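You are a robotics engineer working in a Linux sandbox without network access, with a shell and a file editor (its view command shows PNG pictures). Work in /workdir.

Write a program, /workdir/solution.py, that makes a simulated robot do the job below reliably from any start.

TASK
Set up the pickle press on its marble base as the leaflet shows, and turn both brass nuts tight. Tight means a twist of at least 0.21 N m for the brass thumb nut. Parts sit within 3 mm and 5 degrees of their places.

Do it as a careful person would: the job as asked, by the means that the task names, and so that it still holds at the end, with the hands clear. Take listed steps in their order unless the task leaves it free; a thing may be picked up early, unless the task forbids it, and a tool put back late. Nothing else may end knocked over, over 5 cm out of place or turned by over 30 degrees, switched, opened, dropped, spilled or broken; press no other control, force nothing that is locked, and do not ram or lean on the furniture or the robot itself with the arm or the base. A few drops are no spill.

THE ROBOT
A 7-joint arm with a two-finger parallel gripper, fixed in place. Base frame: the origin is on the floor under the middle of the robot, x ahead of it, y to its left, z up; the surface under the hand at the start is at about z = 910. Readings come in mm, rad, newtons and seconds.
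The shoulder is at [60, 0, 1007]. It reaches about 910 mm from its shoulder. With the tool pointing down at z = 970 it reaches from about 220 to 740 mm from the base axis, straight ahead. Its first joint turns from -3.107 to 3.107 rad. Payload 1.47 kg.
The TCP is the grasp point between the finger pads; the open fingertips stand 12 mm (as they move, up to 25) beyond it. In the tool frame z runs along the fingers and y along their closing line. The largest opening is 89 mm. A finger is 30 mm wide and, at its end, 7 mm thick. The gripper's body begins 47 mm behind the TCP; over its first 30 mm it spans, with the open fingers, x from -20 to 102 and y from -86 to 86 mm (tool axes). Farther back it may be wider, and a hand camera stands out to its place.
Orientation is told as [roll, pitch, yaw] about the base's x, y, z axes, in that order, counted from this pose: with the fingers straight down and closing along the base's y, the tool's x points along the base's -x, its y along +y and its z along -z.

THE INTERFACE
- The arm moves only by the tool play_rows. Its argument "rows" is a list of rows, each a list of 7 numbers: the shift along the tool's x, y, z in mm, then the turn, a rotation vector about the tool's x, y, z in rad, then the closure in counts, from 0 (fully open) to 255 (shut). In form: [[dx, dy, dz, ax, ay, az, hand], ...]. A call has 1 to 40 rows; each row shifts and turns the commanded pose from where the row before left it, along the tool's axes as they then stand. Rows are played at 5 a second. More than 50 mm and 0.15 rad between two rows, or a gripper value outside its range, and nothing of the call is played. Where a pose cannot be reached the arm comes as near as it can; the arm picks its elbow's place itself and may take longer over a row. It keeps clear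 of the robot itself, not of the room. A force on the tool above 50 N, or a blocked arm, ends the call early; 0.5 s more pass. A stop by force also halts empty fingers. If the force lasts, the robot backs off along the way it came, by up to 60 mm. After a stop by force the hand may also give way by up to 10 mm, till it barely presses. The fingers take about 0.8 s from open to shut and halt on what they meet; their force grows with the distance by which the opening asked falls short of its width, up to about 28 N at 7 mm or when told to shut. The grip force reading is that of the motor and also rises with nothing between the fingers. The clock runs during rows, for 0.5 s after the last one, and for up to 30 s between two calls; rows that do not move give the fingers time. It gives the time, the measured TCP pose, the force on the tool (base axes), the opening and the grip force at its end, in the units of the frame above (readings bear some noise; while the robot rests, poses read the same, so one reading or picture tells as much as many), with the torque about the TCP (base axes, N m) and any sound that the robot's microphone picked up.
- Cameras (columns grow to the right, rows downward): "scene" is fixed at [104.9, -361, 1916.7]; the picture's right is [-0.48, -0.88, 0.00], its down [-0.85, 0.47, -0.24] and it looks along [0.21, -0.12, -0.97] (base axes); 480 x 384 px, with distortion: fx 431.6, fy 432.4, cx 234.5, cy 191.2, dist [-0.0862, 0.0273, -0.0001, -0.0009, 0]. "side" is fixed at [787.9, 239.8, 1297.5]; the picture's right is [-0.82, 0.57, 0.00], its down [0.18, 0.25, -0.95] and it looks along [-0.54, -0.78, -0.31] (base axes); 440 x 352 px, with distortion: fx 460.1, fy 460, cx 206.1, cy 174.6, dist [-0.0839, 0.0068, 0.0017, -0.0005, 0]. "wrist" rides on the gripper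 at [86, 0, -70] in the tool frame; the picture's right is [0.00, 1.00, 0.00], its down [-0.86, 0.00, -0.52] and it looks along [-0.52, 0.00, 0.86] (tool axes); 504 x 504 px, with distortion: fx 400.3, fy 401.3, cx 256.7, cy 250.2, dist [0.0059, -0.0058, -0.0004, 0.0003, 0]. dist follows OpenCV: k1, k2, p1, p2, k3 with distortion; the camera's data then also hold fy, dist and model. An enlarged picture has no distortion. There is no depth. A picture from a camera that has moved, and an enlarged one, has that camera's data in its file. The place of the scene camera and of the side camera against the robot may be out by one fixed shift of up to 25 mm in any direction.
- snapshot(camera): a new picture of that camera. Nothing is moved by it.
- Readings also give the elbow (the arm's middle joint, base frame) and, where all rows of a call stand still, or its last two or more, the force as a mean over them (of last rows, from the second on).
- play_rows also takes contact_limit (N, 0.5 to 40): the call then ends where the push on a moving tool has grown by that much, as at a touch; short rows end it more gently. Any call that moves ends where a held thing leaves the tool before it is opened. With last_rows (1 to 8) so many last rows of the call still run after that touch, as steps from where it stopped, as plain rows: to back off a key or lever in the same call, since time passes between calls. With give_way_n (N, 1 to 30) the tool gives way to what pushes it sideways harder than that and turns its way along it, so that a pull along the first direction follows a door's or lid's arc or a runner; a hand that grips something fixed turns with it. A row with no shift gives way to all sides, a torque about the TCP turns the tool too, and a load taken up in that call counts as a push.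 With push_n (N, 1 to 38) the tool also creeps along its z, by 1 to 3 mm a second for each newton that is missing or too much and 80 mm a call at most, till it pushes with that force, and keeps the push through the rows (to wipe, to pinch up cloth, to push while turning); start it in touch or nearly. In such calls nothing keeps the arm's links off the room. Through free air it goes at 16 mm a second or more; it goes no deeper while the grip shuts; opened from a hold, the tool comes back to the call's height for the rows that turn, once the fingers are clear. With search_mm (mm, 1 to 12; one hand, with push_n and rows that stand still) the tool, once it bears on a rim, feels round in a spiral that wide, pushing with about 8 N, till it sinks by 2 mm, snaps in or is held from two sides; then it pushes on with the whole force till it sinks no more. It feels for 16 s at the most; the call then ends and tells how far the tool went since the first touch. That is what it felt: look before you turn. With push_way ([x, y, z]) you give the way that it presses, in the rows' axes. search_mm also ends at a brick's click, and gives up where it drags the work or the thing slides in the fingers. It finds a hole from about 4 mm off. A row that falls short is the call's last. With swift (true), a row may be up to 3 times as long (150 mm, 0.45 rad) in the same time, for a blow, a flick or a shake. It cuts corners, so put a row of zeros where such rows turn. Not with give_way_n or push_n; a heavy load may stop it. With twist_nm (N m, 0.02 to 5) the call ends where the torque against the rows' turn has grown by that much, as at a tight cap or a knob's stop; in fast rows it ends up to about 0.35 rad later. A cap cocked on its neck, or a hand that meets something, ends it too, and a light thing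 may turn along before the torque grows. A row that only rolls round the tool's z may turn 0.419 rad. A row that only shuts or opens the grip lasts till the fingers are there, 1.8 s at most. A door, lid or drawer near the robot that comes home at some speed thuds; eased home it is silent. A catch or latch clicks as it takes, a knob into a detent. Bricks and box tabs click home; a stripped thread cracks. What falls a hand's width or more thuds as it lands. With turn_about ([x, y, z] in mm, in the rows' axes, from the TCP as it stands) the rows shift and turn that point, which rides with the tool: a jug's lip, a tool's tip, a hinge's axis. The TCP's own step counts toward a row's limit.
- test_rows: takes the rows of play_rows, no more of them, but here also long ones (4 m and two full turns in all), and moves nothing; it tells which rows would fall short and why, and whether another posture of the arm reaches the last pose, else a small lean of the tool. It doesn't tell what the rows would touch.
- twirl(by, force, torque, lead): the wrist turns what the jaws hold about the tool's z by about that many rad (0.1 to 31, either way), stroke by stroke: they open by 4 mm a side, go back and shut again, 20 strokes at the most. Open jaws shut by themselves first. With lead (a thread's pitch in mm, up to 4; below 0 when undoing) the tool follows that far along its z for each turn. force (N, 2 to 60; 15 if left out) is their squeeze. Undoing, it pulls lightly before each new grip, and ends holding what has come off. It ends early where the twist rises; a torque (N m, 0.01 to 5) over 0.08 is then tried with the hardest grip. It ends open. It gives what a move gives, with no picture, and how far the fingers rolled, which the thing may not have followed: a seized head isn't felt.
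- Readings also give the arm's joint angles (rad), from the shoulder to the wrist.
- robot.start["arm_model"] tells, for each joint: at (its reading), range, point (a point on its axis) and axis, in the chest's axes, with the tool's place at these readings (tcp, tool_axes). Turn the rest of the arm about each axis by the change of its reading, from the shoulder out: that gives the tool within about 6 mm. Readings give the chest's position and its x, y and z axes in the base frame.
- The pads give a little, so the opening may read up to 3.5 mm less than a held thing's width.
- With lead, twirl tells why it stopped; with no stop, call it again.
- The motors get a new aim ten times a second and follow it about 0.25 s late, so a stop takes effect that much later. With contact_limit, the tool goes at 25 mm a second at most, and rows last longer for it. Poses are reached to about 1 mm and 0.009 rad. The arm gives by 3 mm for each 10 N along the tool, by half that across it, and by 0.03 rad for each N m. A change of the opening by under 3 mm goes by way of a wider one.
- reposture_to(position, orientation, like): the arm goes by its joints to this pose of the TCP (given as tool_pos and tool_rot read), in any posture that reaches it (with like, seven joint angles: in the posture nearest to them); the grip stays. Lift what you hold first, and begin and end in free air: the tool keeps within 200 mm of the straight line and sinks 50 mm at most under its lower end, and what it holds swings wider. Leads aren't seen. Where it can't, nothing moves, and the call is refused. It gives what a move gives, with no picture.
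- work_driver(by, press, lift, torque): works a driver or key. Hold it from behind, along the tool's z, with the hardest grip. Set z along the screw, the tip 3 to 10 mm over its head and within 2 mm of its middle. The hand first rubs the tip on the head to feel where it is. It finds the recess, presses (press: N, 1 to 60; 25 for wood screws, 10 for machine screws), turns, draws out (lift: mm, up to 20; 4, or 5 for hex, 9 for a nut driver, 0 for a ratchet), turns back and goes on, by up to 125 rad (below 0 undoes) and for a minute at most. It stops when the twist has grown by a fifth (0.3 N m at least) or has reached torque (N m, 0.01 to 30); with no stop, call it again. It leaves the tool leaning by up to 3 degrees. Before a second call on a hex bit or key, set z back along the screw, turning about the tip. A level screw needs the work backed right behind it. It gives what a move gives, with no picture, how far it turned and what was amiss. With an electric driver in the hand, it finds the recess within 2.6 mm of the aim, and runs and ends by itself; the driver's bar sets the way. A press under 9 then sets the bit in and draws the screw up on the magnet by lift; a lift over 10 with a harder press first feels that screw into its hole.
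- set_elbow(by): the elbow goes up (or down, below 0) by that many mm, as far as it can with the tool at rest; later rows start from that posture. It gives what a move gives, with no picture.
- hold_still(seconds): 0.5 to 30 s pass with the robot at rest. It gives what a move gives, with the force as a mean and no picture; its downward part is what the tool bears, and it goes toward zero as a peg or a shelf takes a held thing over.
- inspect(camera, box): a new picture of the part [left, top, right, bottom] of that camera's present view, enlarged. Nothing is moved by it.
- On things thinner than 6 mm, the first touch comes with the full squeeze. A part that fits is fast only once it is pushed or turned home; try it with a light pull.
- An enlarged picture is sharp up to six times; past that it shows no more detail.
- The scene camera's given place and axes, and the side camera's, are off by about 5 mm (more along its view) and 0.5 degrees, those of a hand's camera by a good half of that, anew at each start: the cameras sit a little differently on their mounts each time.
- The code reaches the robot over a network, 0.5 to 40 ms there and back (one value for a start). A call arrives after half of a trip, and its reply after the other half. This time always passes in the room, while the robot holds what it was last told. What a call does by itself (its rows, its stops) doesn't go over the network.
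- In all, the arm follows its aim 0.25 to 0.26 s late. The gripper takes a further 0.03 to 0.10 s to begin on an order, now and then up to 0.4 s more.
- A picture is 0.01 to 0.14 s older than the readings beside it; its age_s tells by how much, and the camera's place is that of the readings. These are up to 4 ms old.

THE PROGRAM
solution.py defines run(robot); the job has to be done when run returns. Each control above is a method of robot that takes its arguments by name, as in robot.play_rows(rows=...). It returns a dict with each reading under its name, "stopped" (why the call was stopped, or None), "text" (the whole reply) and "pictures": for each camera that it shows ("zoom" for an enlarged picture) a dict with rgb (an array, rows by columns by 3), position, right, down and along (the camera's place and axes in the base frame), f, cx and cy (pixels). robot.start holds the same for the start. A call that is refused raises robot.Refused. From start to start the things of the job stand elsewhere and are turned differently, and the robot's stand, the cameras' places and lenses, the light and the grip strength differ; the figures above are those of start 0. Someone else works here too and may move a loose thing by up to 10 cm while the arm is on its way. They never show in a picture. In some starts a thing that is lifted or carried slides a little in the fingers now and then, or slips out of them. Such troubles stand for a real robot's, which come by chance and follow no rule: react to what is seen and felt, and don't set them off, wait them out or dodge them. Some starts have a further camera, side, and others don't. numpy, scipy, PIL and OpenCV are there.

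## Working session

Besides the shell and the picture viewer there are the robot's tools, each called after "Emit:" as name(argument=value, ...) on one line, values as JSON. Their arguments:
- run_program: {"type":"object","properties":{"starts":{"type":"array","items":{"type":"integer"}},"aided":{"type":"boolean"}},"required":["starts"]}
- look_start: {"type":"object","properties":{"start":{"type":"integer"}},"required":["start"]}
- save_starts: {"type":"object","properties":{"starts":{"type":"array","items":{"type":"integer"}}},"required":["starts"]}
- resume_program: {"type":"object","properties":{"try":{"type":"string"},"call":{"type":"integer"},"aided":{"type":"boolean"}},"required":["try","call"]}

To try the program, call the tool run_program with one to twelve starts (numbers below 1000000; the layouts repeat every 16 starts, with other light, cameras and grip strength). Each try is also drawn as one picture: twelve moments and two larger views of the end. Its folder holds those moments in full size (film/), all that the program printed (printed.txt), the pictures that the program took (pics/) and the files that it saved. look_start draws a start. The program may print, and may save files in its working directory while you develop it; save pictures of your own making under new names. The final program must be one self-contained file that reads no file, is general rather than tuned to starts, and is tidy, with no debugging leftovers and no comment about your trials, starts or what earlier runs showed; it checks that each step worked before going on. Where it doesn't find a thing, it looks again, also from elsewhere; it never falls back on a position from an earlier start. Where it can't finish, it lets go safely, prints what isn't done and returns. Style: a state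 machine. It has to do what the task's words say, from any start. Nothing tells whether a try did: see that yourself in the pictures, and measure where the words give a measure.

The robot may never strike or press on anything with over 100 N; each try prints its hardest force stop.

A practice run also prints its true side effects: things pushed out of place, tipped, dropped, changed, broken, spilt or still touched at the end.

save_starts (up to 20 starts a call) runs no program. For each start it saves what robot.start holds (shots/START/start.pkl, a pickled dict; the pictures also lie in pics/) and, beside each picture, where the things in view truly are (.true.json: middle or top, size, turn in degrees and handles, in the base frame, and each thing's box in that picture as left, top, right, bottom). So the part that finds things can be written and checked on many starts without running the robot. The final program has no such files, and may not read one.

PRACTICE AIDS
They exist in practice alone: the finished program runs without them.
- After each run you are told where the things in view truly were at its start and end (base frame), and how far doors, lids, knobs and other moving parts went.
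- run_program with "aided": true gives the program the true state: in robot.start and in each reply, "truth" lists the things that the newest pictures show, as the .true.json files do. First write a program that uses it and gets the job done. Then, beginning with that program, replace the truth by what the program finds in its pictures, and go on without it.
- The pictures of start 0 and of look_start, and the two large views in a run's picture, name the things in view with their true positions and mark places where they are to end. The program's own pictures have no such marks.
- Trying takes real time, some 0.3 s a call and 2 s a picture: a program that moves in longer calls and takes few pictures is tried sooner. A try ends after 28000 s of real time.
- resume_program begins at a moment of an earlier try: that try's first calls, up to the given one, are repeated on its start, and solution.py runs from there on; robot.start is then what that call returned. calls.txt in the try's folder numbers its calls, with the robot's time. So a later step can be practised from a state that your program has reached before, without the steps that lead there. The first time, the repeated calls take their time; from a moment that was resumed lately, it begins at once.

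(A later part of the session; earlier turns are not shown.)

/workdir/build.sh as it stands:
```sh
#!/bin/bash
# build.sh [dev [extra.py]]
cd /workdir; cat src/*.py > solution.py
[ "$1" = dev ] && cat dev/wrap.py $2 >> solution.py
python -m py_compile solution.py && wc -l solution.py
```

```bash
cd /workdir && cat src/a_geom.py src/b_vision.py | tail -c +29001; cat dev/fake.py dev/wrap.py dev/ed.py dev/tr.sh
```

```text
rmals).sum(1))[:, None]
        offsets = (a * normals).sum(1)
        fit = (np.abs(normals[:, 2] - 0.25) < 0.35) & ((clear @ normals.T - offsets).min(0) > 20)
        on = (np.abs(cloud @ normals.T - offsets) < 3) & fit
        on = on[:, on.sum(0).argmax()]
        if on.sum() < 12:
            break
        middle = cloud[on].mean(0)
        normal = np.linalg.svd(cloud[on] - middle, full_matrices=False)[2][2]
        if abs(normal[2]) < 0.1:
            normal = np.r_[np.linalg.svd((cloud[on] - middle)[:, :2], full_matrices=False)[2][1], 0]
        normal *= np.sign((SHOULDER - middle) @ normal)
        planes.append((normal, middle @ normal))
        cloud = cloud[((cloud - middle) @ normal > 12) & ~on]
    return planes

# kinematic stand-in for the robot with oracle vision: checks planning and clearances
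exec(open('/workdir/dev/ut.py').read())
import traceback
PLUG={**{s:(-53,-562) for s in (0,1,2,3,4,8,14)},**{s:(-53,-491) for s in (5,7,9,10)},11:(-123,-562),13:(-159,-597),12:(260,-385),15:(260,-385),6:(562,-53)}
def layout(s):
    seen={}
    for f in glob.glob(f'/workdir/shots/{s}/**/*.true.json',recursive=True):
        j=json.load(open(f))
        for t in (j if isinstance(j,list) else j.get('things',j)): seen[(t['name'],tuple(t['centre']))]=t
    a=rad({12:0,15:0,6:45}.get(s,-45)); v=np.array([np.cos(a),np.sin(a),0]); u=np.array([np.sin(a),-np.cos(a),0])
    plug=np.r_[PLUG[s],1060]; leaf=plug-384.5*u+459.6*v-5*UP; n=-v*np.cos(rad(18))+UP*np.sin(rad(18))
    return [[k,T] for k,T,t in truths(list(seen.values()))],[(-u,-u@plug-13),(n,n@leaf+21)],u,v
class Fake:
    class Refused(Exception): pass
    def __init__(s,n,verbose=False):
        s.things,s.planes,s.u,s.v=layout(n); s.start=pickle.load(open(f'/workdir/shots/{n}/start.pkl','rb'))
        s.T=to_frames(np.r_[s.start['tool_pos'],s.start['tool_rot']]); s.yaw=Arm(s).pose[5]; s.w=88.8; s.held=None; s.t=0; s.calls=0; s.npic=0
        s.min={}; s.state=''; s.verbose=verbose; s.hook=None; s.rest={id(t):t[1][2,3] for t in s.things}
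    def reply(s,stopped=None,**k):
        p=to_pose(s.T,s.yaw); s.yaw=p[5]; b=bearing(p); s.calls+=1; s.t+=0.5
        if abs(p[5]-b-np.pi)>rad(172): print('   WRIST LIMIT',s.state,np.degrees(p[5]-b))
        if s.hook: s.hook(s)
        return dict(tool_pos=list(p[:3]),tool_rot=list(p[3:]),width=s.w,stopped=stopped,text='',wrist_force=[0,0,0],wrist_torque=[0,0,0],**{'mean force':[0,0,0],'joint angles':[b,0,0,0,0,0,np.pi+b-p[5]]},**k)
    def bare(s,cells):
        U,V=cells@s.u,cells@s.v; b=np.ones(U.shape,bool); wall=-s.planes[0][1]; leaf=(s.planes[1][0][2]*COUNTER-s.planes[1][1])/np.cos(rad(18))
        b&=(U<wall-8)&(V<leaf-8)&(V>leaf-440)
        for c in (wall-163,wall-590): b&=~((abs(U-c)<90)&(abs(V-(leaf-140))<115))
        for k,T in s.things: b&=k.solids[0].distance(apply(invert(T),cells)*[1,1,0]+UP*(k.solids[0].surface(6)[:,2].mean()))>10 if not k.round else np.linalg.norm((cells-T[:3,3])[...,:2],axis=-1)>k.radius+10
        return b
    def base(s): return next(T for k,T in s.things if k is BASE)
    def floor(s,th):
        k,T=th; l=apply(invert(s.base()),T[:3,3])
        if k is NUT and np.hypot(abs(l[0])-POST_X,l[1])<3: return COUNTER+149.5
        if np.hypot(*l[:2])<4: return COUNTER+{DISH:24,BASKET:29,PLATE:73.5,BLOCK:84.5,BAR:125}.get(k,0)
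        return COUNTER
    def check(s,guarded):
        H=apply(s.T,hand_points(round(s.w))); worst=(min((H@n-o).min() for n,o in s.planes),'plane')
        worst=min(worst,(H[:,2].min()-COUNTER,'counter'))
        for th in s.things:
            if th is s.held: continue
            if np.linalg.norm(th[1][:2,3]-s.T[:2,3])>330: continue
            L=apply(invert(th[1]),H); d=min(so.distance(L).min() for so in th[0].solids)
            if not(s.state in('take','screw','let_go','drag') and th[0] is s.job.part.kind): worst=min(worst,(d,th[0].name))
        if s.held and not guarded and s.state not in('take',):
            P=apply(s.held[1],s.held[0].surface(4))
            worst=min(worst,(min((P@n-o).min() for n,o in s.planes),'held-plane'))
            for th in s.things:
                if th is not s.held and np.linalg.norm(th[1][:2,3]-s.T[:2,3])<330:
                    L=apply(invert(th[1]),P); worst=min(worst,(min(so.distance(L).min() for so in th[0].solids),'held-'+th[0].name))
        key=(s.state,s.job.part.kind.name)
        if worst<s.min.get(key,(99,)): s.min[key]=worst
    def goto(s,T,guarded=False):
        if stretch(to_pose(T))>648.5: print('   SHORT',s.state,s.job.part.kind.name,to_pose(T)[:3]); return 'short'
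        a,b=to_pose(s.T,s.yaw),to_pose(T,s.yaw)
        for p in line(a,b,0.3 if guarded and (s.held or s.state=='drag') else 12)[1:]:
            N=to_frames(p)
            if s.state=='drag' and guarded:
                bar=next(t for t in s.things if t[0] is BAR); low=apply(N,hand_points(0))[:,2].min()
                if low<bar[1][2,3]+17.5 and N[2,3]<s.T[2,3]-.01: s.T=N; return 'touch'
                if low<bar[1][2,3]+19: d=(N-s.T)[:3,3]*[1,1,0]; a=bar[1][:3,0]*np.sign((N[:3,3]-bar[1][:3,3])@bar[1][:3,0]); bar[1]=frame(d)@about(s.T[:3,3],np.cross(a,d)/155)@bar[1]
            if s.held:
                P=N@s.rel
                if guarded and s.held[0] is NUT and s.held[1][2,3]<COUNTER+150 and s.floor(s.held)>COUNTER and P[2,3]>s.held[1][2,3]+.05: return 'touch'
                if guarded and P[2,3]<s.floor([s.held[0],P]) and P[2,3]<s.held[1][2,3]: return 'touch'
                s.held[1]=P
            s.T=N; s.yaw=p[5]
            if not guarded: s.check(False)
        if guarded: s.check(True)
    def grip(s,c):
        w=FULL_OPENING*(1-c/255)
        if s.held and w>s.w+0.5: s.held=None
        if not s.held and w<s.w-0.5:
            for th in s.things:
                g=GRIPS.get(th[0]); l=apply(invert(th[1]),s.T[:3,3]+s.T[:3,2]*tip_length(s.w))
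                if g and w<g.width and -6<l[2]<th[0].height and (abs(np.hypot(*l[:2])-g.rim)<8 if th[0].round else abs(l[0])<100 and abs(l[1])<6):
                    s.held=th; s.rel=invert(s.T)@th[1]
                    if th[0] is BAR:
                        y=s.rel[:3,1]*np.sign(s.rel[1,1]); c=apply(s.rel,UP*9); r=np.cross(y,[0,1,0])
                        s.rel=about(c,unit(r)*np.arcsin(np.linalg.norm(r)))@s.rel; s.rel[1,3]-=c[1]
        s.w=GRIPS[s.held[0]].width if s.held else w
    def play_rows(s,rows,contact_limit=None,**k):
        assert 1<=len(rows)<=40
        for r in rows:
            assert np.linalg.norm(r[:3])<=50 and np.linalg.norm(r[3:6])<=0.15+1e-9,r
            s.t+=max(0.2,np.linalg.norm(r[:3])/25 if contact_limit else 0)
            s.grip(r[6]); x=s.goto(s.T@frame(r[:3],r[3:6]),contact_limit is not None or 'push_n' in k)
            if x=='touch': return s.reply("the force on the tool changed; on the row's line")
            if x: break
        return s.reply()
    def reposture_to(s,position,orientation,like):
        if s.goto(to_frames(np.r_[position,orientation])): raise s.Refused('short')
        return s.reply()
    def hold_still(s,seconds): s.t+=seconds; return s.reply()
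    def twirl(s,**k):
        th=min(s.things,key=lambda t:np.linalg.norm(t[1][:3,3]-s.T[:3,3])); th[1]=frame(-UP*6.5)@th[1]
        s.held=None; s.w=44; s.t+=100; s.T=frame(-UP*3.5)@s.T
        return s.reply('the twist at the wrist rose to the torque asked for',**{'fingers rolled':32})
    def pic(s):
        s.npic+=1; A=s.T[:3,:3]@CAMERA_AXES
        return dict(s.start['pictures']['wrist'],position=apply(s.T,CAMERA),right=A[:,0],down=A[:,1],along=A[:,2])
    def snapshot(s,camera): return dict(pictures={camera:s.pic() if camera=='wrist' else s.start['pictures'][camera]})
    def inspect(s,camera,box): return dict(pictures={'zoom':s.pic()})
def oracle(F):
    g=globals()
    def fit(th): return Fit(frame(np.random.normal(0,.15,3)*[1,1,th[0] is not BASE])@th[1],.9,.9)
    def search(kind,seeds,*a,**k):
        th=min((t for t in F.things if t[0] is kind),key=lambda t:np.linalg.norm(t[1][:3,3]-seeds[0][:3,3]))
        return fit(th) if np.linalg.norm(th[1][:3,3]-seeds[0][:3,3])<20 else Fit(seeds[0])
    def find(kind,views,middle,others,taken=(),*a,**k):
        for th in F.things:
            c=apply(th[1],UP*kind.height/2)
            if th[0] is kind and all(np.linalg.norm(c[:2]-t[:2])>20 for t in taken) and any(v.frames(c,10) for v in views): return fit(th)
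        return Fit(np.eye(4))
    g.update(search=search,find=find,calibrate=lambda a,b,m:m,refine=lambda k,T,*a,**kw:search(k,[T]),bare_counter=lambda v,cells:F.bare(cells),match_pictures=lambda *a:[],triangulate=lambda *a:None,steep_planes=lambda *a:F.planes,counter_colour=lambda *a:np.zeros(3))
def play(n,hook=None,verbose=False):
    F=Fake(n); oracle(F); F.hook=hook; job=F.job=Job(F); t0=time.time()
    for name in 'survey locate approach take carry set_down let_go check_placed screw recover finish give_up drag audit put_aside'.split():
        if hasattr(job,name):
            def mk(name,f):
                def h(*a,**k):
                    F.state=name; t=time.time()
                    try: return f(*a,**k)
                    finally:
                        if verbose or time.time()-t>6: print('   ',name,job.part.kind.name,to_pose(F.T,F.yaw)[:3],np.degrees(to_pose(F.T,F.yaw)[3:]),'aside' if job.aside is not None else '',f'{time.time()-t:.1f}s')
                return h
            setattr(job,name,mk(name,getattr(job,name)))
    try: job.run()
    except Exception: traceback.print_exc()
    print(f'layout {n}: sim {F.t:.0f}s calls {F.calls} pics {F.npic} cpu {time.time()-t0:.0f}s; tight:',[(k[0],k[1].split()[-1],round(float(v[0]),1),v[1].split()[-1]) for k,v in F.min.items() if v[0]<5],flush=True)
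    return F
if __name__=='__main__':
    for n in [int(a) for a in sys.argv[1:] if a!='-v']: play(n,verbose='-v' in sys.argv)


# ======== development recorder ========
import pickle as _pk, time as _tm, traceback as _tb, io as _io, contextlib as _cl
_KN={'press base':BASE,'drip dish':DISH,'cucumber basket':BASKET,'wooden pressing plate':PLATE,'green pressing block':BLOCK,'cross bar':BAR,'brass thumb nut':NUT}
class _Rec:
    def __init__(s,r): s.r=r; s.start=r.start; s.Refused=r.Refused; s.log=[('start',{},r.start)]; s.truth=r.start.get('truth'); s.f=open('trace.txt','w'); s.t=0; s.fits=[]
    def w(s,*a): print(f'{len(s.log)-1:3d} {s.t:5.1f}',*a,file=s.f,flush=True)
    def __getattr__(s,n):
        def call(**k):
            try: r=getattr(s.r,n)(**k)
            except s.Refused as e: s.log.append((n,k,str(e))); s.w('REFUSED',n,e); raise
            s.log.append((n,k,r)); s.t=r.get('time_s',s.t)
            if r.get('pictures'): s.truth=r.get('truth')
            else:
                snd=[l for l in r['text'].split('\n') if 'sound' in l]
                o={a:b for a,b in k.items() if a not in('rows','like','position','orientation')}
                s.w('   ',n[:5],len(k.get('rows',[])) or '',o or '',r.get('tool_pos'),np.round(np.degrees(r.get('tool_rot',0))).astype(int),'F',r.get('mean force',r.get('wrist_force')),'T',r.get('wrist_torque'),'w',r.get('width'),r.get('fingers rolled',''),(r.get('stopped') or '')[:70],snd or '')
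            return r
        return call
def _cmp(rec,kind,T):
    c=apply(T,UP*kind.height/2); ts=[t for t in rec.truth or [] if _KN.get(t['name']) is kind]
    s=f'{kind.name} {np.round(c,1)} yaw {np.degrees(heading(T)):.1f} tilt {np.degrees(tilt(T)):.1f}'
    if ts:
        t=min(ts,key=lambda t:np.linalg.norm(t['centre']-c)); s+=f" ERR {np.round(c-t['centre'],1)} (yaw {t['yaw']:.0f} tilt {t['tilt']})"
    return s
_run=run
def run(robot):
    rec=_Rec(robot); g=globals()
    def wrap(name):
        f=getattr(Job,name)
        def h(self,*a,**k):
            rec.w('==',name,self.part.kind.name); t=_tm.process_time()
            try: return f(self,*a,**k)
            except Trouble as e: rec.w('!! TROUBLE',e); raise
            finally:
                if name=='survey':
                    rec.w('mount',np.round(self.arm.mount[:3,3],2),'planes',[(np.round(n,3),round(d)) for n,d in self.planes],'cpu',round(_tm.process_time()-t,1))
                    rec.truth=rec.start.get('truth')
                    for p in self.known(): rec.w('  ',_cmp(rec,p.kind,p.T))
                if name=='measure_in_hand': rec.w('  in hand',np.round(self.in_hand[:3,3],1),np.round(self.in_hand[:3,2],3))
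        setattr(Job,name,h)
    for n in _STATES:
        if hasattr(Job,n): wrap(n)
    for n in ('search','find','refine','follow'):
        def mk(n,f):
            def h(kind,*a,**k):
                rec.depth=getattr(rec,'__dict__').get('depth',0)+1
                try: fit=f(kind,*a,**k)
                finally: rec.depth-=1
                if rec.depth==0:
                    rec.w('  ',n,f'e{fit.edges:.2f} c{fit.colour:.2f}',_cmp(rec,kind,fit.T)); rec.fits.append((len(rec.log)-1,n,kind.name,fit.T,fit.edges,fit.colour))
                return fit
            return h
        g[n]=mk(n,g[n])
    job=Job(rec)
    try: (g.get('_main') or (lambda j:j.run()))(job)
    except BaseException: rec.w(_tb.format_exc()); print(_tb.format_exc()[-500:])
    finally: _pk.dump(dict(log=rec.log,fits=rec.fits,mount=job.arm.mount,counter=job.arm.counter,planes=job.planes,bare=job.bare,middle=job.middle),open('log.pkl','wb'))
_STATES='survey locate approach take carry set_down let_go check_placed screw recover finish give_up measure_in_hand drag audit start_thread tighten put_aside caught check_press'.split()
def sub(p,pairs):
    s=open(p).read()
    for a,b in pairs:
        if isinstance(a,tuple):
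            assert s.count(a[0])==1,(a[0],s.count(a[0]))
            i=s.index(a[0]); j=s.index(a[1],i) if a[1] else len(s); s=s[:i]+b+s[j:]
        else:
            assert s.count(a)==1,(a,s.count(a)); s=s.replace(a,b)
    open(p,'w').write(s)
#!/bin/bash
# tr.sh RUN FROM TO : trace between call numbers
awk -v a=$2 -v b=$3 '$1>=a && $1<=b' /workdir/runs/$1/trace.txt | sed -e 's/  */ /g' -e "s/{'contact_limit': \([0-9.]*\)}/L\1/" -e 's/: the force on the tool changed.*//' -e 's/ T \[[^]]*\]//' | grep -v "== measure_in\|== check_press" | cut -c1-${4:-170}
```

```bash
cd /workdir && cat dev/ut.py && ./build.sh && timeout 550 python dev/fake.py 6 0 11 2>&1 | tail -30
```

```text
import sys,pickle,json,time,glob,os
exec(''.join(open(f).read() for f in sorted(glob.glob('/workdir/src/*.py'))))
np.set_printoptions(precision=2,suppress=True,linewidth=200)
KN={'press base':BASE,'drip dish':DISH,'cucumber basket':BASKET,'wooden pressing plate':PLATE,'green pressing block':BLOCK,'cross bar':BAR,'brass thumb nut':NUT}
def truths(tr):
    return [(KN[t['name']],frame([*t['centre'][:2],t['centre'][2]-KN[t['name']].height/2],[0,0,rad(t['yaw'])]),t) for t in tr or [] if t['name'] in KN]
def overlay(view,items,scale=2,others=()):
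    im=cv2.resize(view.rgb[:,:,::-1],None,fx=scale,fy=scale,interpolation=cv2.INTER_CUBIC)
    for k,T in items:
        o=Outline(k,T,view,[(a.solids,b) for a,b in list(items)+list(others) if b is not T])
        for u in view.project(apply(T,o.points)):
            cv2.circle(im,tuple(int(c) for c in np.round((u+.5)*scale-.5)),1,(0,0,255) if k is not NUT else (255,0,0),-1)
    return im
def sheet(name,ims,cols,size):
    ims=[cv2.resize(i,(size,int(size*i.shape[0]/i.shape[1])),interpolation=cv2.INTER_AREA) for i in ims]
    ims=[np.pad(i,((0,size-i.shape[0]),(0,0),(0,0))) for i in ims]
    while len(ims)%cols: ims.append(np.zeros_like(ims[0]))
    cv2.imwrite(name,np.vstack([np.hstack(ims[i:i+cols]) for i in range(0,len(ims),cols)]))
MOUNT0=np.eye(4); MOUNT0[:3,:3]=CAMERA_AXES; MOUNT0[:3,3]=CAMERA
def hand_at(D,i):
    L=D['log']; j=i
    while not isinstance(L[j][2],dict) or 'tool_pos' not in L[j][2]: j-=1
    q=L[j][2]; return q['width'],to_frames(np.r_[q['tool_pos'],q['tool_rot']])
def survey_ids(D):
    P=pics(D); return P[:next((j for j,i in enumerate(P) if D['log'][i][0]=='inspect' or hand_at(D,i)[0]<80),len(P))]
def load(run):
    D=pickle.load(open(f'/workdir/runs/{run}/log.pkl','rb'))
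    if np.shape(D['mount'])!=(4,4):
        f=f'/workdir/runs/{run}/mount.npy'
        if not os.path.exists(f):
            shots=[(D['log'][i][2]['pictures']['wrist'],(None,hand_at(D,i)[1])) for i in survey_ids(D)]
            np.save(f,calibrate(shots,match_pictures([p for p,_ in shots]),MOUNT0))
        D['mount']=np.load(f)
    return D
def view_at(D,i,mount=None):
    r=D['log'][i][2]; p=next(iter(r['pictures'].values())); w,T=hand_at(D,i)
    v=View(p,T@(D['mount'] if mount is None else mount),D['counter'],(hand_solids(float(np.clip(w,0,88.9))),T))
    v.truth=truths(r.get('truth')); v.T=T; v.width=w; v.picture=p
    return v
def pics(D): return [i for i,(n,k,r) in enumerate(D['log']) if n in('snapshot','inspect')]
1541 solution.py
The press is set up and both nuts are tight.
layout 6: sim 417s calls 150 pics 61 cpu 12s; tight: [('set_down', 'dish', 3.2, 'base'), ('take', 'bar', 1.3, 'counter'), ('set_down', 'bar', 1.5, 'block'), ('let_go', 'bar', 2.4, 'block'), ('approach', 'nut', 3.9, 'nut'), ('set_down', 'nut', 2.9, 'base')]
The press is set up and both nuts are tight.
layout 0: sim 447s calls 173 pics 65 cpu 17s; tight: [('set_down', 'dish', 4.6, 'base'), ('set_down', 'plate', 3.2, 'basket'), ('take', 'bar', 0.4, 'counter'), ('put_aside', 'bar', 4.2, 'counter'), ('let_go', 'bar', 3.1, 'block'), ('set_down', 'bar', 3.1, 'base'), ('set_down', 'nut', 2.8, 'base')]
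The press is set up and both nuts are tight.
layout 11: sim 442s calls 172 pics 65 cpu 17s; tight: [('set_down', 'dish', 4.7, 'base'), ('set_down', 'plate', 3.4, 'basket'), ('take', 'bar', 0.5, 'counter'), ('put_aside', 'bar', 4.8, 'counter'), ('set_down', 'bar', 3.1, 'base'), ('set_down', 'nut', 2.6, 'base')]
```

```bash
cd /workdir && ./build.sh dev
```

```text
1601 solution.py
```

Emit:
run_program(starts=[38,36,37,39,40,41], aided=true)

```text
start 38: the program ran to its end; ended at 690 s after 263 calls; force stops 0; side effects: none; picture: runs/021_start38/film.png
truly, at the start (base frame, mm): press base middle [473.0, 357.0, 985.0], turned 54.0 degrees; drip dish middle [348.0, 605.0, 934.0], turned -40.0 degrees; cucumber basket middle [248.0, 509.0, 955.0], turned -39.0 degrees; wooden pressing plate middle [651.0, 296.0, 940.0], turned -43.0 degrees; green pressing block middle [597.0, 230.0, 942.0], turned -43.0 degrees; cross bar middle [698.0, 141.0, 919.0], turned 46.0 degrees; brass thumb nut middle [641.0, 196.0, 930.0], turned -46.0 degrees; brass thumb nut middle [606.0, 149.0, 930.0], turned 130.0 degrees; dish board middle [336.0, 547.0, 916.0], turned -40.0 degrees
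truly, at the end (base frame, mm): press base middle [473.0, 357.0, 985.0], turned 53.0 degrees; drip dish middle [473.0, 358.0, 946.0], turned -60.0 degrees; cucumber basket middle [473.0, 359.0, 972.0], turned -47.0 degrees; wooden pressing plate middle [474.0, 359.0, 1001.0], turned -49.0 degrees; green pressing block middle [474.0, 359.0, 1014.0], turned -53.0 degrees; cross bar middle [473.0, 357.0, 1044.0], turned 53.0 degrees; brass thumb nut middle [524.0, 426.0, 1061.0], turned -133.0 degrees; brass thumb nut middle [422.0, 288.0, 1061.0], turned 29.0 degrees; bar board middle [632.0, 224.0, 920.0], turned -43.0 degrees; pickle press leaflet middle [615.0, 544.0, 1055.0], turned -45.0 degrees; dish board middle [336.0, 547.0, 916.0], turned -40.0 degrees; blender plug middle [562.0, -53.0, 1060.0], turned -135.0 degrees; bowl cupboard drawer middle [484.0, 237.0, 786.0], slid to 0.0 (shut 0.0, open 475.0); blender cord middle [765.0, 153.0, 925.0]
truly, parts that move: bowl cupboard drawer slides from 0 (shut) to 475 (open) mm: 0 at the start, 0 to 0 on the way, 0 at the end; cancel button slides from 0 (shut) to 2 (open) mm: -0 at the start, -0 to -0 on the way, -0 at the end; browning dial turns from 0 (shut) to 250 (open) degrees: 0 at the start, 0 to 0 on the way, 0 at the end; toaster lever slides from 0 (shut) to 48 (open) mm: -0 at the start, -0 to -0 on the way, -0 at the end; blender speed dial turns from 0 (shut) to 120 (open) degrees: 0 at the start, 0 to 0 on the way, 0 at the end
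The press is set up and both nuts are tight.

start 36: the program ran to its end; ended at 612 s after 230 calls; force stops 0; side effects: none; picture: runs/021_start36/film.png
truly, at the start (base frame, mm): press base middle [389.0, -502.0, 985.0], turned -135.0 degrees; drip dish middle [594.0, -371.0, 934.0], turned -135.0 degrees; cucumber basket middle [467.0, -298.0, 955.0], turned -29.0 degrees; wooden pressing plate middle [295.0, -679.0, 940.0], turned -132.0 degrees; green pressing block middle [229.0, -626.0, 942.0], turned -132.0 degrees; cross bar middle [180.0, -708.0, 939.0], turned -42.0 degrees; brass thumb nut middle [204.0, -560.0, 930.0], turned -132.0 degrees; brass thumb nut middle [150.0, -600.0, 930.0], turned -13.0 degrees; dish board middle [537.0, -354.0, 916.0], turned -135.0 degrees
truly, at the end (base frame, mm): press base middle [389.0, -502.0, 985.0], turned -135.0 degrees; drip dish middle [389.0, -503.0, 946.0], turned -149.0 degrees; cucumber basket middle [390.0, -503.0, 972.0], turned -28.0 degrees; wooden pressing plate middle [389.0, -502.0, 1001.0], turned -132.0 degrees; green pressing block middle [389.0, -502.0, 1014.0], turned -134.0 degrees; cross bar middle [389.0, -501.0, 1044.0], turned 45.0 degrees; brass thumb nut middle [450.0, -441.0, 1061.0], turned 138.0 degrees; brass thumb nut middle [328.0, -563.0, 1061.0], turned -107.0 degrees; pickle press leaflet middle [544.0, -615.0, 1055.0], turned -135.0 degrees; bar board middle [223.0, -661.0, 920.0], turned -132.0 degrees; blender plug middle [-53.0, -562.0, 1060.0], turned 135.0 degrees; dish board middle [537.0, -354.0, 916.0], turned -135.0 degrees; blender cord middle [153.0, -765.0, 925.0]; bowl cupboard drawer middle [237.0, -484.0, 786.0], slid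 to 0.0 (shut 0.0, open 475.0); wine glass middle [410.0, -860.0, 1032.0], turned -135.0 degrees
truly, parts that move: cancel button slides from 0 (shut) to 2 (open) mm: -0 at the start, -0 to -0 on the way, -0 at the end; browning dial turns from 0 (shut) to 250 (open) degrees: 0 at the start, 0 to 0 on the way, 0 at the end; bowl cupboard drawer slides from 0 (shut) to 475 (open) mm: 0 at the start, 0 to 0 on the way, 0 at the end; toaster lever slides from 0 (shut) to 48 (open) mm: -0 at the start, -0 to -0 on the way, -0 at the end; blender speed dial turns from 0 (shut) to 120 (open) degrees: 0 at the start, 0 to 0 on the way, 0 at the end
The press is set up and both nuts are tight.

start 37: the program ran to its end; ended at 417 s after 249 calls; force stops 0; side effects: none; picture: runs/021_start37/film.png
truly, at the start (base frame, mm): press base middle [389.0, -431.0, 985.0], turned -135.0 degrees; drip dish middle [594.0, -300.0, 934.0], turned -135.0 degrees; cucumber basket middle [499.0, -182.0, 955.0], turned -141.0 degrees; wooden pressing plate middle [312.0, -602.0, 940.0], turned -135.0 degrees; green pressing block middle [222.0, -566.0, 942.0], turned -55.0 degrees; cross bar middle [196.0, -624.0, 939.0], turned -45.0 degrees; brass thumb nut middle [208.0, -475.0, 930.0], turned -81.0 degrees; brass thumb nut middle [183.0, -522.0, 930.0], turned -135.0 degrees; blender plug middle [-53.0, -491.0, 1060.0], turned 135.0 degrees; bar board middle [241.0, -580.0, 920.0], turned -135.0 degrees
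truly, at the end (base frame, mm): press base middle [386.0, -430.0, 985.0], turned -137.0 degrees; drip dish middle [386.0, -431.0, 946.0], turned -136.0 degrees; cucumber basket middle [387.0, -431.0, 972.0], turned -142.0 degrees; wooden pressing plate middle [386.0, -430.0, 1001.0], turned -137.0 degrees; green pressing block middle [386.0, -430.0, 1014.0], turned -56.0 degrees; cross bar middle [386.0, -429.0, 1044.0], turned -137.0 degrees; brass thumb nut middle [350.0, -286.0, 918.0], turned 168.0 degrees; brass thumb nut middle [183.0, -522.0, 930.0], turned -135.0 degrees
truly, parts that move: cancel button slides from 0 (shut) to 2 (open) mm: -0 at the start, -0 to -0 on the way, -0 at the end; bowl cupboard drawer slides from 0 (shut) to 475 (open) mm: 0 at the start, 0 to 0 on the way, 0 at the end; browning dial turns from 0 (shut) to 250 (open) degrees: 0 at the start, 0 to 0 on the way, 0 at the end; toaster lever slides from 0 (shut) to 48 (open) mm: -0 at the start, -0 to -0 on the way, -0 at the end
thumb nut: it slipped out of the fingers
thumb nut: the fingers met something on their way down
thumb nut: it does not go into its place
thumb nut: the hand finds no way to take it
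thumb nut: the hand finds no way to take it
thumb nut: the hand finds no way to take it
thumb nut: the hand finds no way to take it
thumb nut: the hand finds no way to take it
Not done: thumb nut, thumb nut

start 39: the program ran to its end; ended at 609 s after 231 calls; force stops 0; side effects: none; picture: runs/021_start39/film.png
truly, at the start (base frame, mm): press base middle [341.0, -396.0, 985.0], turned 130.0 degrees; drip dish middle [583.0, -268.0, 934.0], turned -132.0 degrees; cucumber basket middle [458.0, -236.0, 955.0], turned -132.0 degrees; wooden pressing plate middle [296.0, -602.0, 940.0], turned -138.0 degrees; green pressing block middle [236.0, -543.0, 942.0], turned -138.0 degrees; cross bar middle [179.0, -619.0, 939.0], turned -48.0 degrees; brass thumb nut middle [217.0, -474.0, 930.0], turned -138.0 degrees; brass thumb nut middle [171.0, -516.0, 930.0], turned -138.0 degrees; blender plug middle [-53.0, -491.0, 1060.0], turned 135.0 degrees; bar board middle [226.0, -577.0, 920.0], turned -138.0 degrees; blender cord middle [153.0, -694.0, 925.0]; bowl cupboard drawer middle [237.0, -413.0, 786.0], slid to 0.0 (shut 0.0, open 475.0); pickle press leaflet middle [544.0, -544.0, 1055.0], turned -135.0 degrees
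truly, at the end (base frame, mm): press base middle [341.0, -396.0, 985.0], turned 130.0 degrees; drip dish middle [341.0, -396.0, 946.0], turned -137.0 degrees; cucumber basket middle [341.0, -397.0, 972.0], turned -137.0 degrees; wooden pressing plate middle [341.0, -396.0, 1001.0], turned -128.0 degrees; green pressing block middle [341.0, -397.0, 1014.0], turned -145.0 degrees; cross bar middle [341.0, -397.0, 1044.0], turned -50.0 degrees; brass thumb nut middle [286.0, -330.0, 1061.0], turned 123.0 degrees; brass thumb nut middle [396.0, -462.0, 1061.0], turned 91.0 degrees; pickle press leaflet middle [544.0, -544.0, 1055.0], turned -135.0 degrees; bar board middle [226.0, -577.0, 920.0], turned -138.0 degrees; dish board middle [525.0, -255.0, 916.0], turned -132.0 degrees; wine glass middle [410.0, -789.0, 1032.0], turned -135.0 degrees; nearly spent towel roll middle [613.0, -644.0, 932.0], turned -127.0 degrees; cancel button middle [737.0, -476.0, 987.0], slid to -0.0 (shut 0.0, open 2.0); browning dial middle [733.0, -473.0, 948.0], turned to 0.0 degrees (shut 0.0, open 250.0); binder clip middle [550.0, -812.0, 1067.0], turned -55.0 degrees
truly, parts that move: bowl cupboard drawer slides from 0 (shut) to 475 (open) mm: 0 at the start, 0 to 0 on the way, 0 at the end; cancel button slides from 0 (shut) to 2 (open) mm: -0 at the start, -0 to -0 on the way, -0 at the end; browning dial turns from 0 (shut) to 250 (open) degrees: 0 at the start, 0 to 0 on the way, 0 at the end; toaster lever slides from 0 (shut) to 48 (open) mm: -0 at the start, -0 to -0 on the way, -0 at the end; blender speed dial turns from 0 (shut) to 120 (open) degrees: 0 at the start, 0 to 0 on the way, 0 at the end
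drip dish: it slipped out of the fingers
The press is set up and both nuts are tight.

start 40: the program ran to its end; ended at 615 s after 211 calls; force stops 0; side effects: none; picture: runs/021_start40/film.png
truly, at the start (base frame, mm): press base middle [389.0, -502.0, 985.0], turned -135.0 degrees; drip dish middle [594.0, -370.0, 934.0], turned -135.0 degrees; cucumber basket middle [502.0, -250.0, 955.0], turned 26.0 degrees; wooden pressing plate middle [312.0, -672.0, 940.0], turned -135.0 degrees; green pressing block middle [225.0, -634.0, 942.0], turned 38.0 degrees; cross bar middle [196.0, -695.0, 939.0], turned -45.0 degrees; brass thumb nut middle [248.0, -573.0, 930.0], turned 146.0 degrees; brass thumb nut middle [177.0, -577.0, 930.0], turned 158.0 degrees; blender plug middle [-53.0, -562.0, 1060.0], turned 135.0 degrees
truly, at the end (base frame, mm): press base middle [389.0, -502.0, 985.0], turned -135.0 degrees; drip dish middle [390.0, -503.0, 946.0], turned -135.0 degrees; cucumber basket middle [390.0, -503.0, 972.0], turned 27.0 degrees; wooden pressing plate middle [390.0, -501.0, 1001.0], turned -120.0 degrees; green pressing block middle [389.0, -502.0, 1014.0], turned 37.0 degrees; cross bar middle [390.0, -502.0, 1044.0], turned 45.0 degrees; brass thumb nut middle [450.0, -441.0, 1061.0], turned 46.0 degrees; brass thumb nut middle [328.0, -563.0, 1061.0], turned 75.0 degrees; bar board middle [241.0, -650.0, 920.0], turned -135.0 degrees; pickle press leaflet middle [544.0, -615.0, 1055.0], turned -135.0 degrees; blender plug middle [-53.0, -562.0, 1060.0], turned 135.0 degrees; dish board middle [537.0, -353.0, 916.0], turned -135.0 degrees; blender cord middle [153.0, -765.0, 925.0]; bowl cupboard drawer middle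 [237.0, -484.0, 786.0], slid to 0.0 (shut 0.0, open 475.0); wine glass middle [410.0, -860.0, 1032.0], turned -135.0 degrees
truly, parts that move: cancel button slides from 0 (shut) to 2 (open) mm: -0 at the start, -0 to -0 on the way, -0 at the end; bowl cupboard drawer slides from 0 (shut) to 475 (open) mm: 0 at the start, 0 to 0 on the way, 0 at the end; browning dial turns from 0 (shut) to 250 (open) degrees: 0 at the start, 0 to 0 on the way, 0 at the end; toaster lever slides from 0 (shut) to 48 (open) mm: -0 at the start, -0 to -0 on the way, -0 at the end; blender speed dial turns from 0 (shut) to 120 (open) degrees: 0 at the start, 0 to 0 on the way, 0 at the end
The press is set up and both nuts are tight.

start 41: the program ran to its end; ended at 552 s after 204 calls; force stops 0; side effects: none; picture: runs/021_start41/film.png
truly, at the start (base frame, mm): press base middle [328.0, -391.0, 985.0], turned -39.0 degrees; drip dish middle [583.0, -307.0, 934.0], turned -136.0 degrees; cucumber basket middle [418.0, -254.0, 955.0], turned -160.0 degrees; wooden pressing plate middle [297.0, -606.0, 940.0], turned -133.0 degrees; green pressing block middle [255.0, -524.0, 942.0], turned -47.0 degrees; cross bar middle [181.0, -632.0, 939.0], turned -43.0 degrees; brass thumb nut middle [208.0, -485.0, 930.0], turned -133.0 degrees; brass thumb nut middle [165.0, -530.0, 930.0], turned -133.0 degrees; pickle press leaflet middle [544.0, -544.0, 1055.0], turned -135.0 degrees; dish board middle [527.0, -289.0, 916.0], turned -136.0 degrees; bar board middle [225.0, -586.0, 920.0], turned -133.0 degrees; blender plug middle [-53.0, -491.0, 1060.0], turned 135.0 degrees; bowl cupboard drawer middle [237.0, -413.0, 786.0], slid to 0.0 (shut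 0.0, open 475.0)
truly, at the end (base frame, mm): press base middle [328.0, -390.0, 985.0], turned -39.0 degrees; drip dish middle [328.0, -391.0, 946.0], turned -144.0 degrees; cucumber basket middle [328.0, -391.0, 972.0], turned -153.0 degrees; wooden pressing plate middle [328.0, -390.0, 1001.0], turned -143.0 degrees; green pressing block middle [329.0, -390.0, 1014.0], turned -62.0 degrees; cross bar middle [328.0, -390.0, 1044.0], turned -39.0 degrees; brass thumb nut middle [261.0, -336.0, 1061.0], turned 139.0 degrees; brass thumb nut middle [394.0, -445.0, 1061.0], turned 137.0 degrees; pickle press leaflet middle [544.0, -544.0, 1055.0], turned -135.0 degrees; dish board middle [527.0, -289.0, 916.0], turned -136.0 degrees; bar board middle [225.0, -586.0, 920.0], turned -133.0 degrees; wine glass middle [410.0, -789.0, 1032.0], turned -135.0 degrees; nearly spent towel roll middle [613.0, -644.0, 932.0], turned -127.0 degrees; cancel button middle [736.0, -476.0, 987.0], slid to -0.0 (shut 0.0, open 2.0); browning dial middle [733.0, -473.0, 948.0], turned to 0.0 degrees (shut 0.0, open 250.0); bowl cupboard drawer middle [237.0, -413.0, 786.0], slid to 0.0 (shut 0.0, open 475.0)
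truly, parts that move: bowl cupboard drawer slides from 0 (shut) to 475 (open) mm: 0 at the start, 0 to 0 on the way, 0 at the end; cancel button slides from 0 (shut) to 2 (open) mm: -0 at the start, -0 to -0 on the way, -0 at the end; browning dial turns from 0 (shut) to 250 (open) degrees: 0 at the start, 0 to 0 on the way, 0 at the end; toaster lever slides from 0 (shut) to 48 (open) mm: -0 at the start, -0 to -0 on the way, -0 at the end; blender speed dial turns from 0 (shut) to 120 (open) degrees: 0 at the start, 0 to 0 on the way, 0 at the end
The press is set up and both nuts are tight.
```

```bash
cd /workdir && grep -n "TROUBLE\|== " runs/021_start37/trace.txt | grep -v "measure_in\|check_press" | awk '{printf "%s | ", $0}' | sed 's/  */ /g' | cut -c1-3500
```

```text
1: 0 0.0 == survey marble base | 43: 32 35.1 == approach drip dish | 48: 36 70.4 == take drip dish | 55: 42 82.0 == carry drip dish | 58: 44 89.3 == set_down drip dish | 71: 51 98.4 == let_go drip dish | 74: 53 103.5 == check_placed drip dish | 78: 55 103.5 == approach cucumber basket | 83: 59 112.0 == take cucumber basket | 90: 65 120.5 == carry cucumber basket | 93: 67 126.2 == set_down cucumber basket | 106: 74 133.9 == let_go cucumber basket | 109: 76 139.3 == check_placed cucumber basket | 113: 78 139.3 == approach pressing plate | 118: 82 146.2 == take pressing plate | 125: 88 154.3 == carry pressing plate | 128: 90 159.0 == set_down pressing plate | 141: 97 166.3 == let_go pressing plate | 144: 99 171.6 == check_placed pressing plate | 148:101 171.6 == approach pressing block | 153:105 178.2 == take pressing block | 160:111 187.2 == carry pressing block | 163:113 191.9 == set_down pressing block | 176:120 200.9 == let_go pressing block | 179:122 204.5 == check_placed pressing block | 183:124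 204.5 == approach cross bar | 188:128 213.1 == take cross bar | 195:134 221.0 == carry cross bar | 198:136 225.8 == set_down cross bar | 211:143 233.8 == let_go cross bar | 214:145 237.3 == check_placed cross bar | 218:147 237.3 == approach thumb nut | 223:151 243.4 == take thumb nut | 230:157 251.5 == carry thumb nut | 232:158 253.9 !! TROUBLE it slipped out of the fingers | 233:158 253.9 == recover thumb nut | 237:161 259.4 == locate thumb nut | 244:168 266.4 == approach thumb nut | 250:173 295.2 == take thumb nut | 256:178 306.5 !! TROUBLE the fingers met something on their way down | 257:178 306.5 == recover thumb nut | 260:180 309.5 == approach thumb nut | 265:184 313.6 == take thumb nut | 273:191 326.4 == carry thumb nut | 276:193 331.3 == set_down thumb nut | 289:200 336.9 == caught thumb nut | 299:207 345.2 == caught thumb nut | 309:214 353.3 == caught thumb nut | 319:221 361.4 == caught thumb nut | 329:228 369.4 == caught thumb nut | 332:230 373.9 !! TROUBLE it does not go into its place | 333:230 373.9 == recover thumb nut | 335:231 374.9 == carry thumb nut | 338:233 379.2 == put_aside thumb nut | 342:236 384.8 == let_go thumb nut | 346:239 388.1 == approach thumb nut | 347:239 388.1 == drag thumb nut | 348:239 388.1 !! TROUBLE the hand finds no way to take it | 349:239 388.1 == recover thumb nut | 352:241 394.5 == approach thumb nut | 353:241 394.5 == drag thumb nut | 354:241 394.5 !! TROUBLE the hand finds no way to take it | 355:241 394.5 == recover thumb nut | 358:243 400.0 == approach thumb nut | 359:243 400.0 == drag thumb nut | 360:243 400.0 !! TROUBLE the hand finds no way to take it | 361:243 400.0 == recover thumb nut | 364:245 405.4 == approach thumb nut | 365:245 405.4 == drag thumb nut | 366:245 405.4 !! TROUBLE the hand finds no way to take it |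 367:245 405.4 == recover thumb nut | 370:247 410.8 == approach thumb nut | 371:247 410.8 == drag thumb nut | 372:247 410.8 !! TROUBLE the hand finds no way to take it | 373:247 410.8 == give_up thumb nut | 
```

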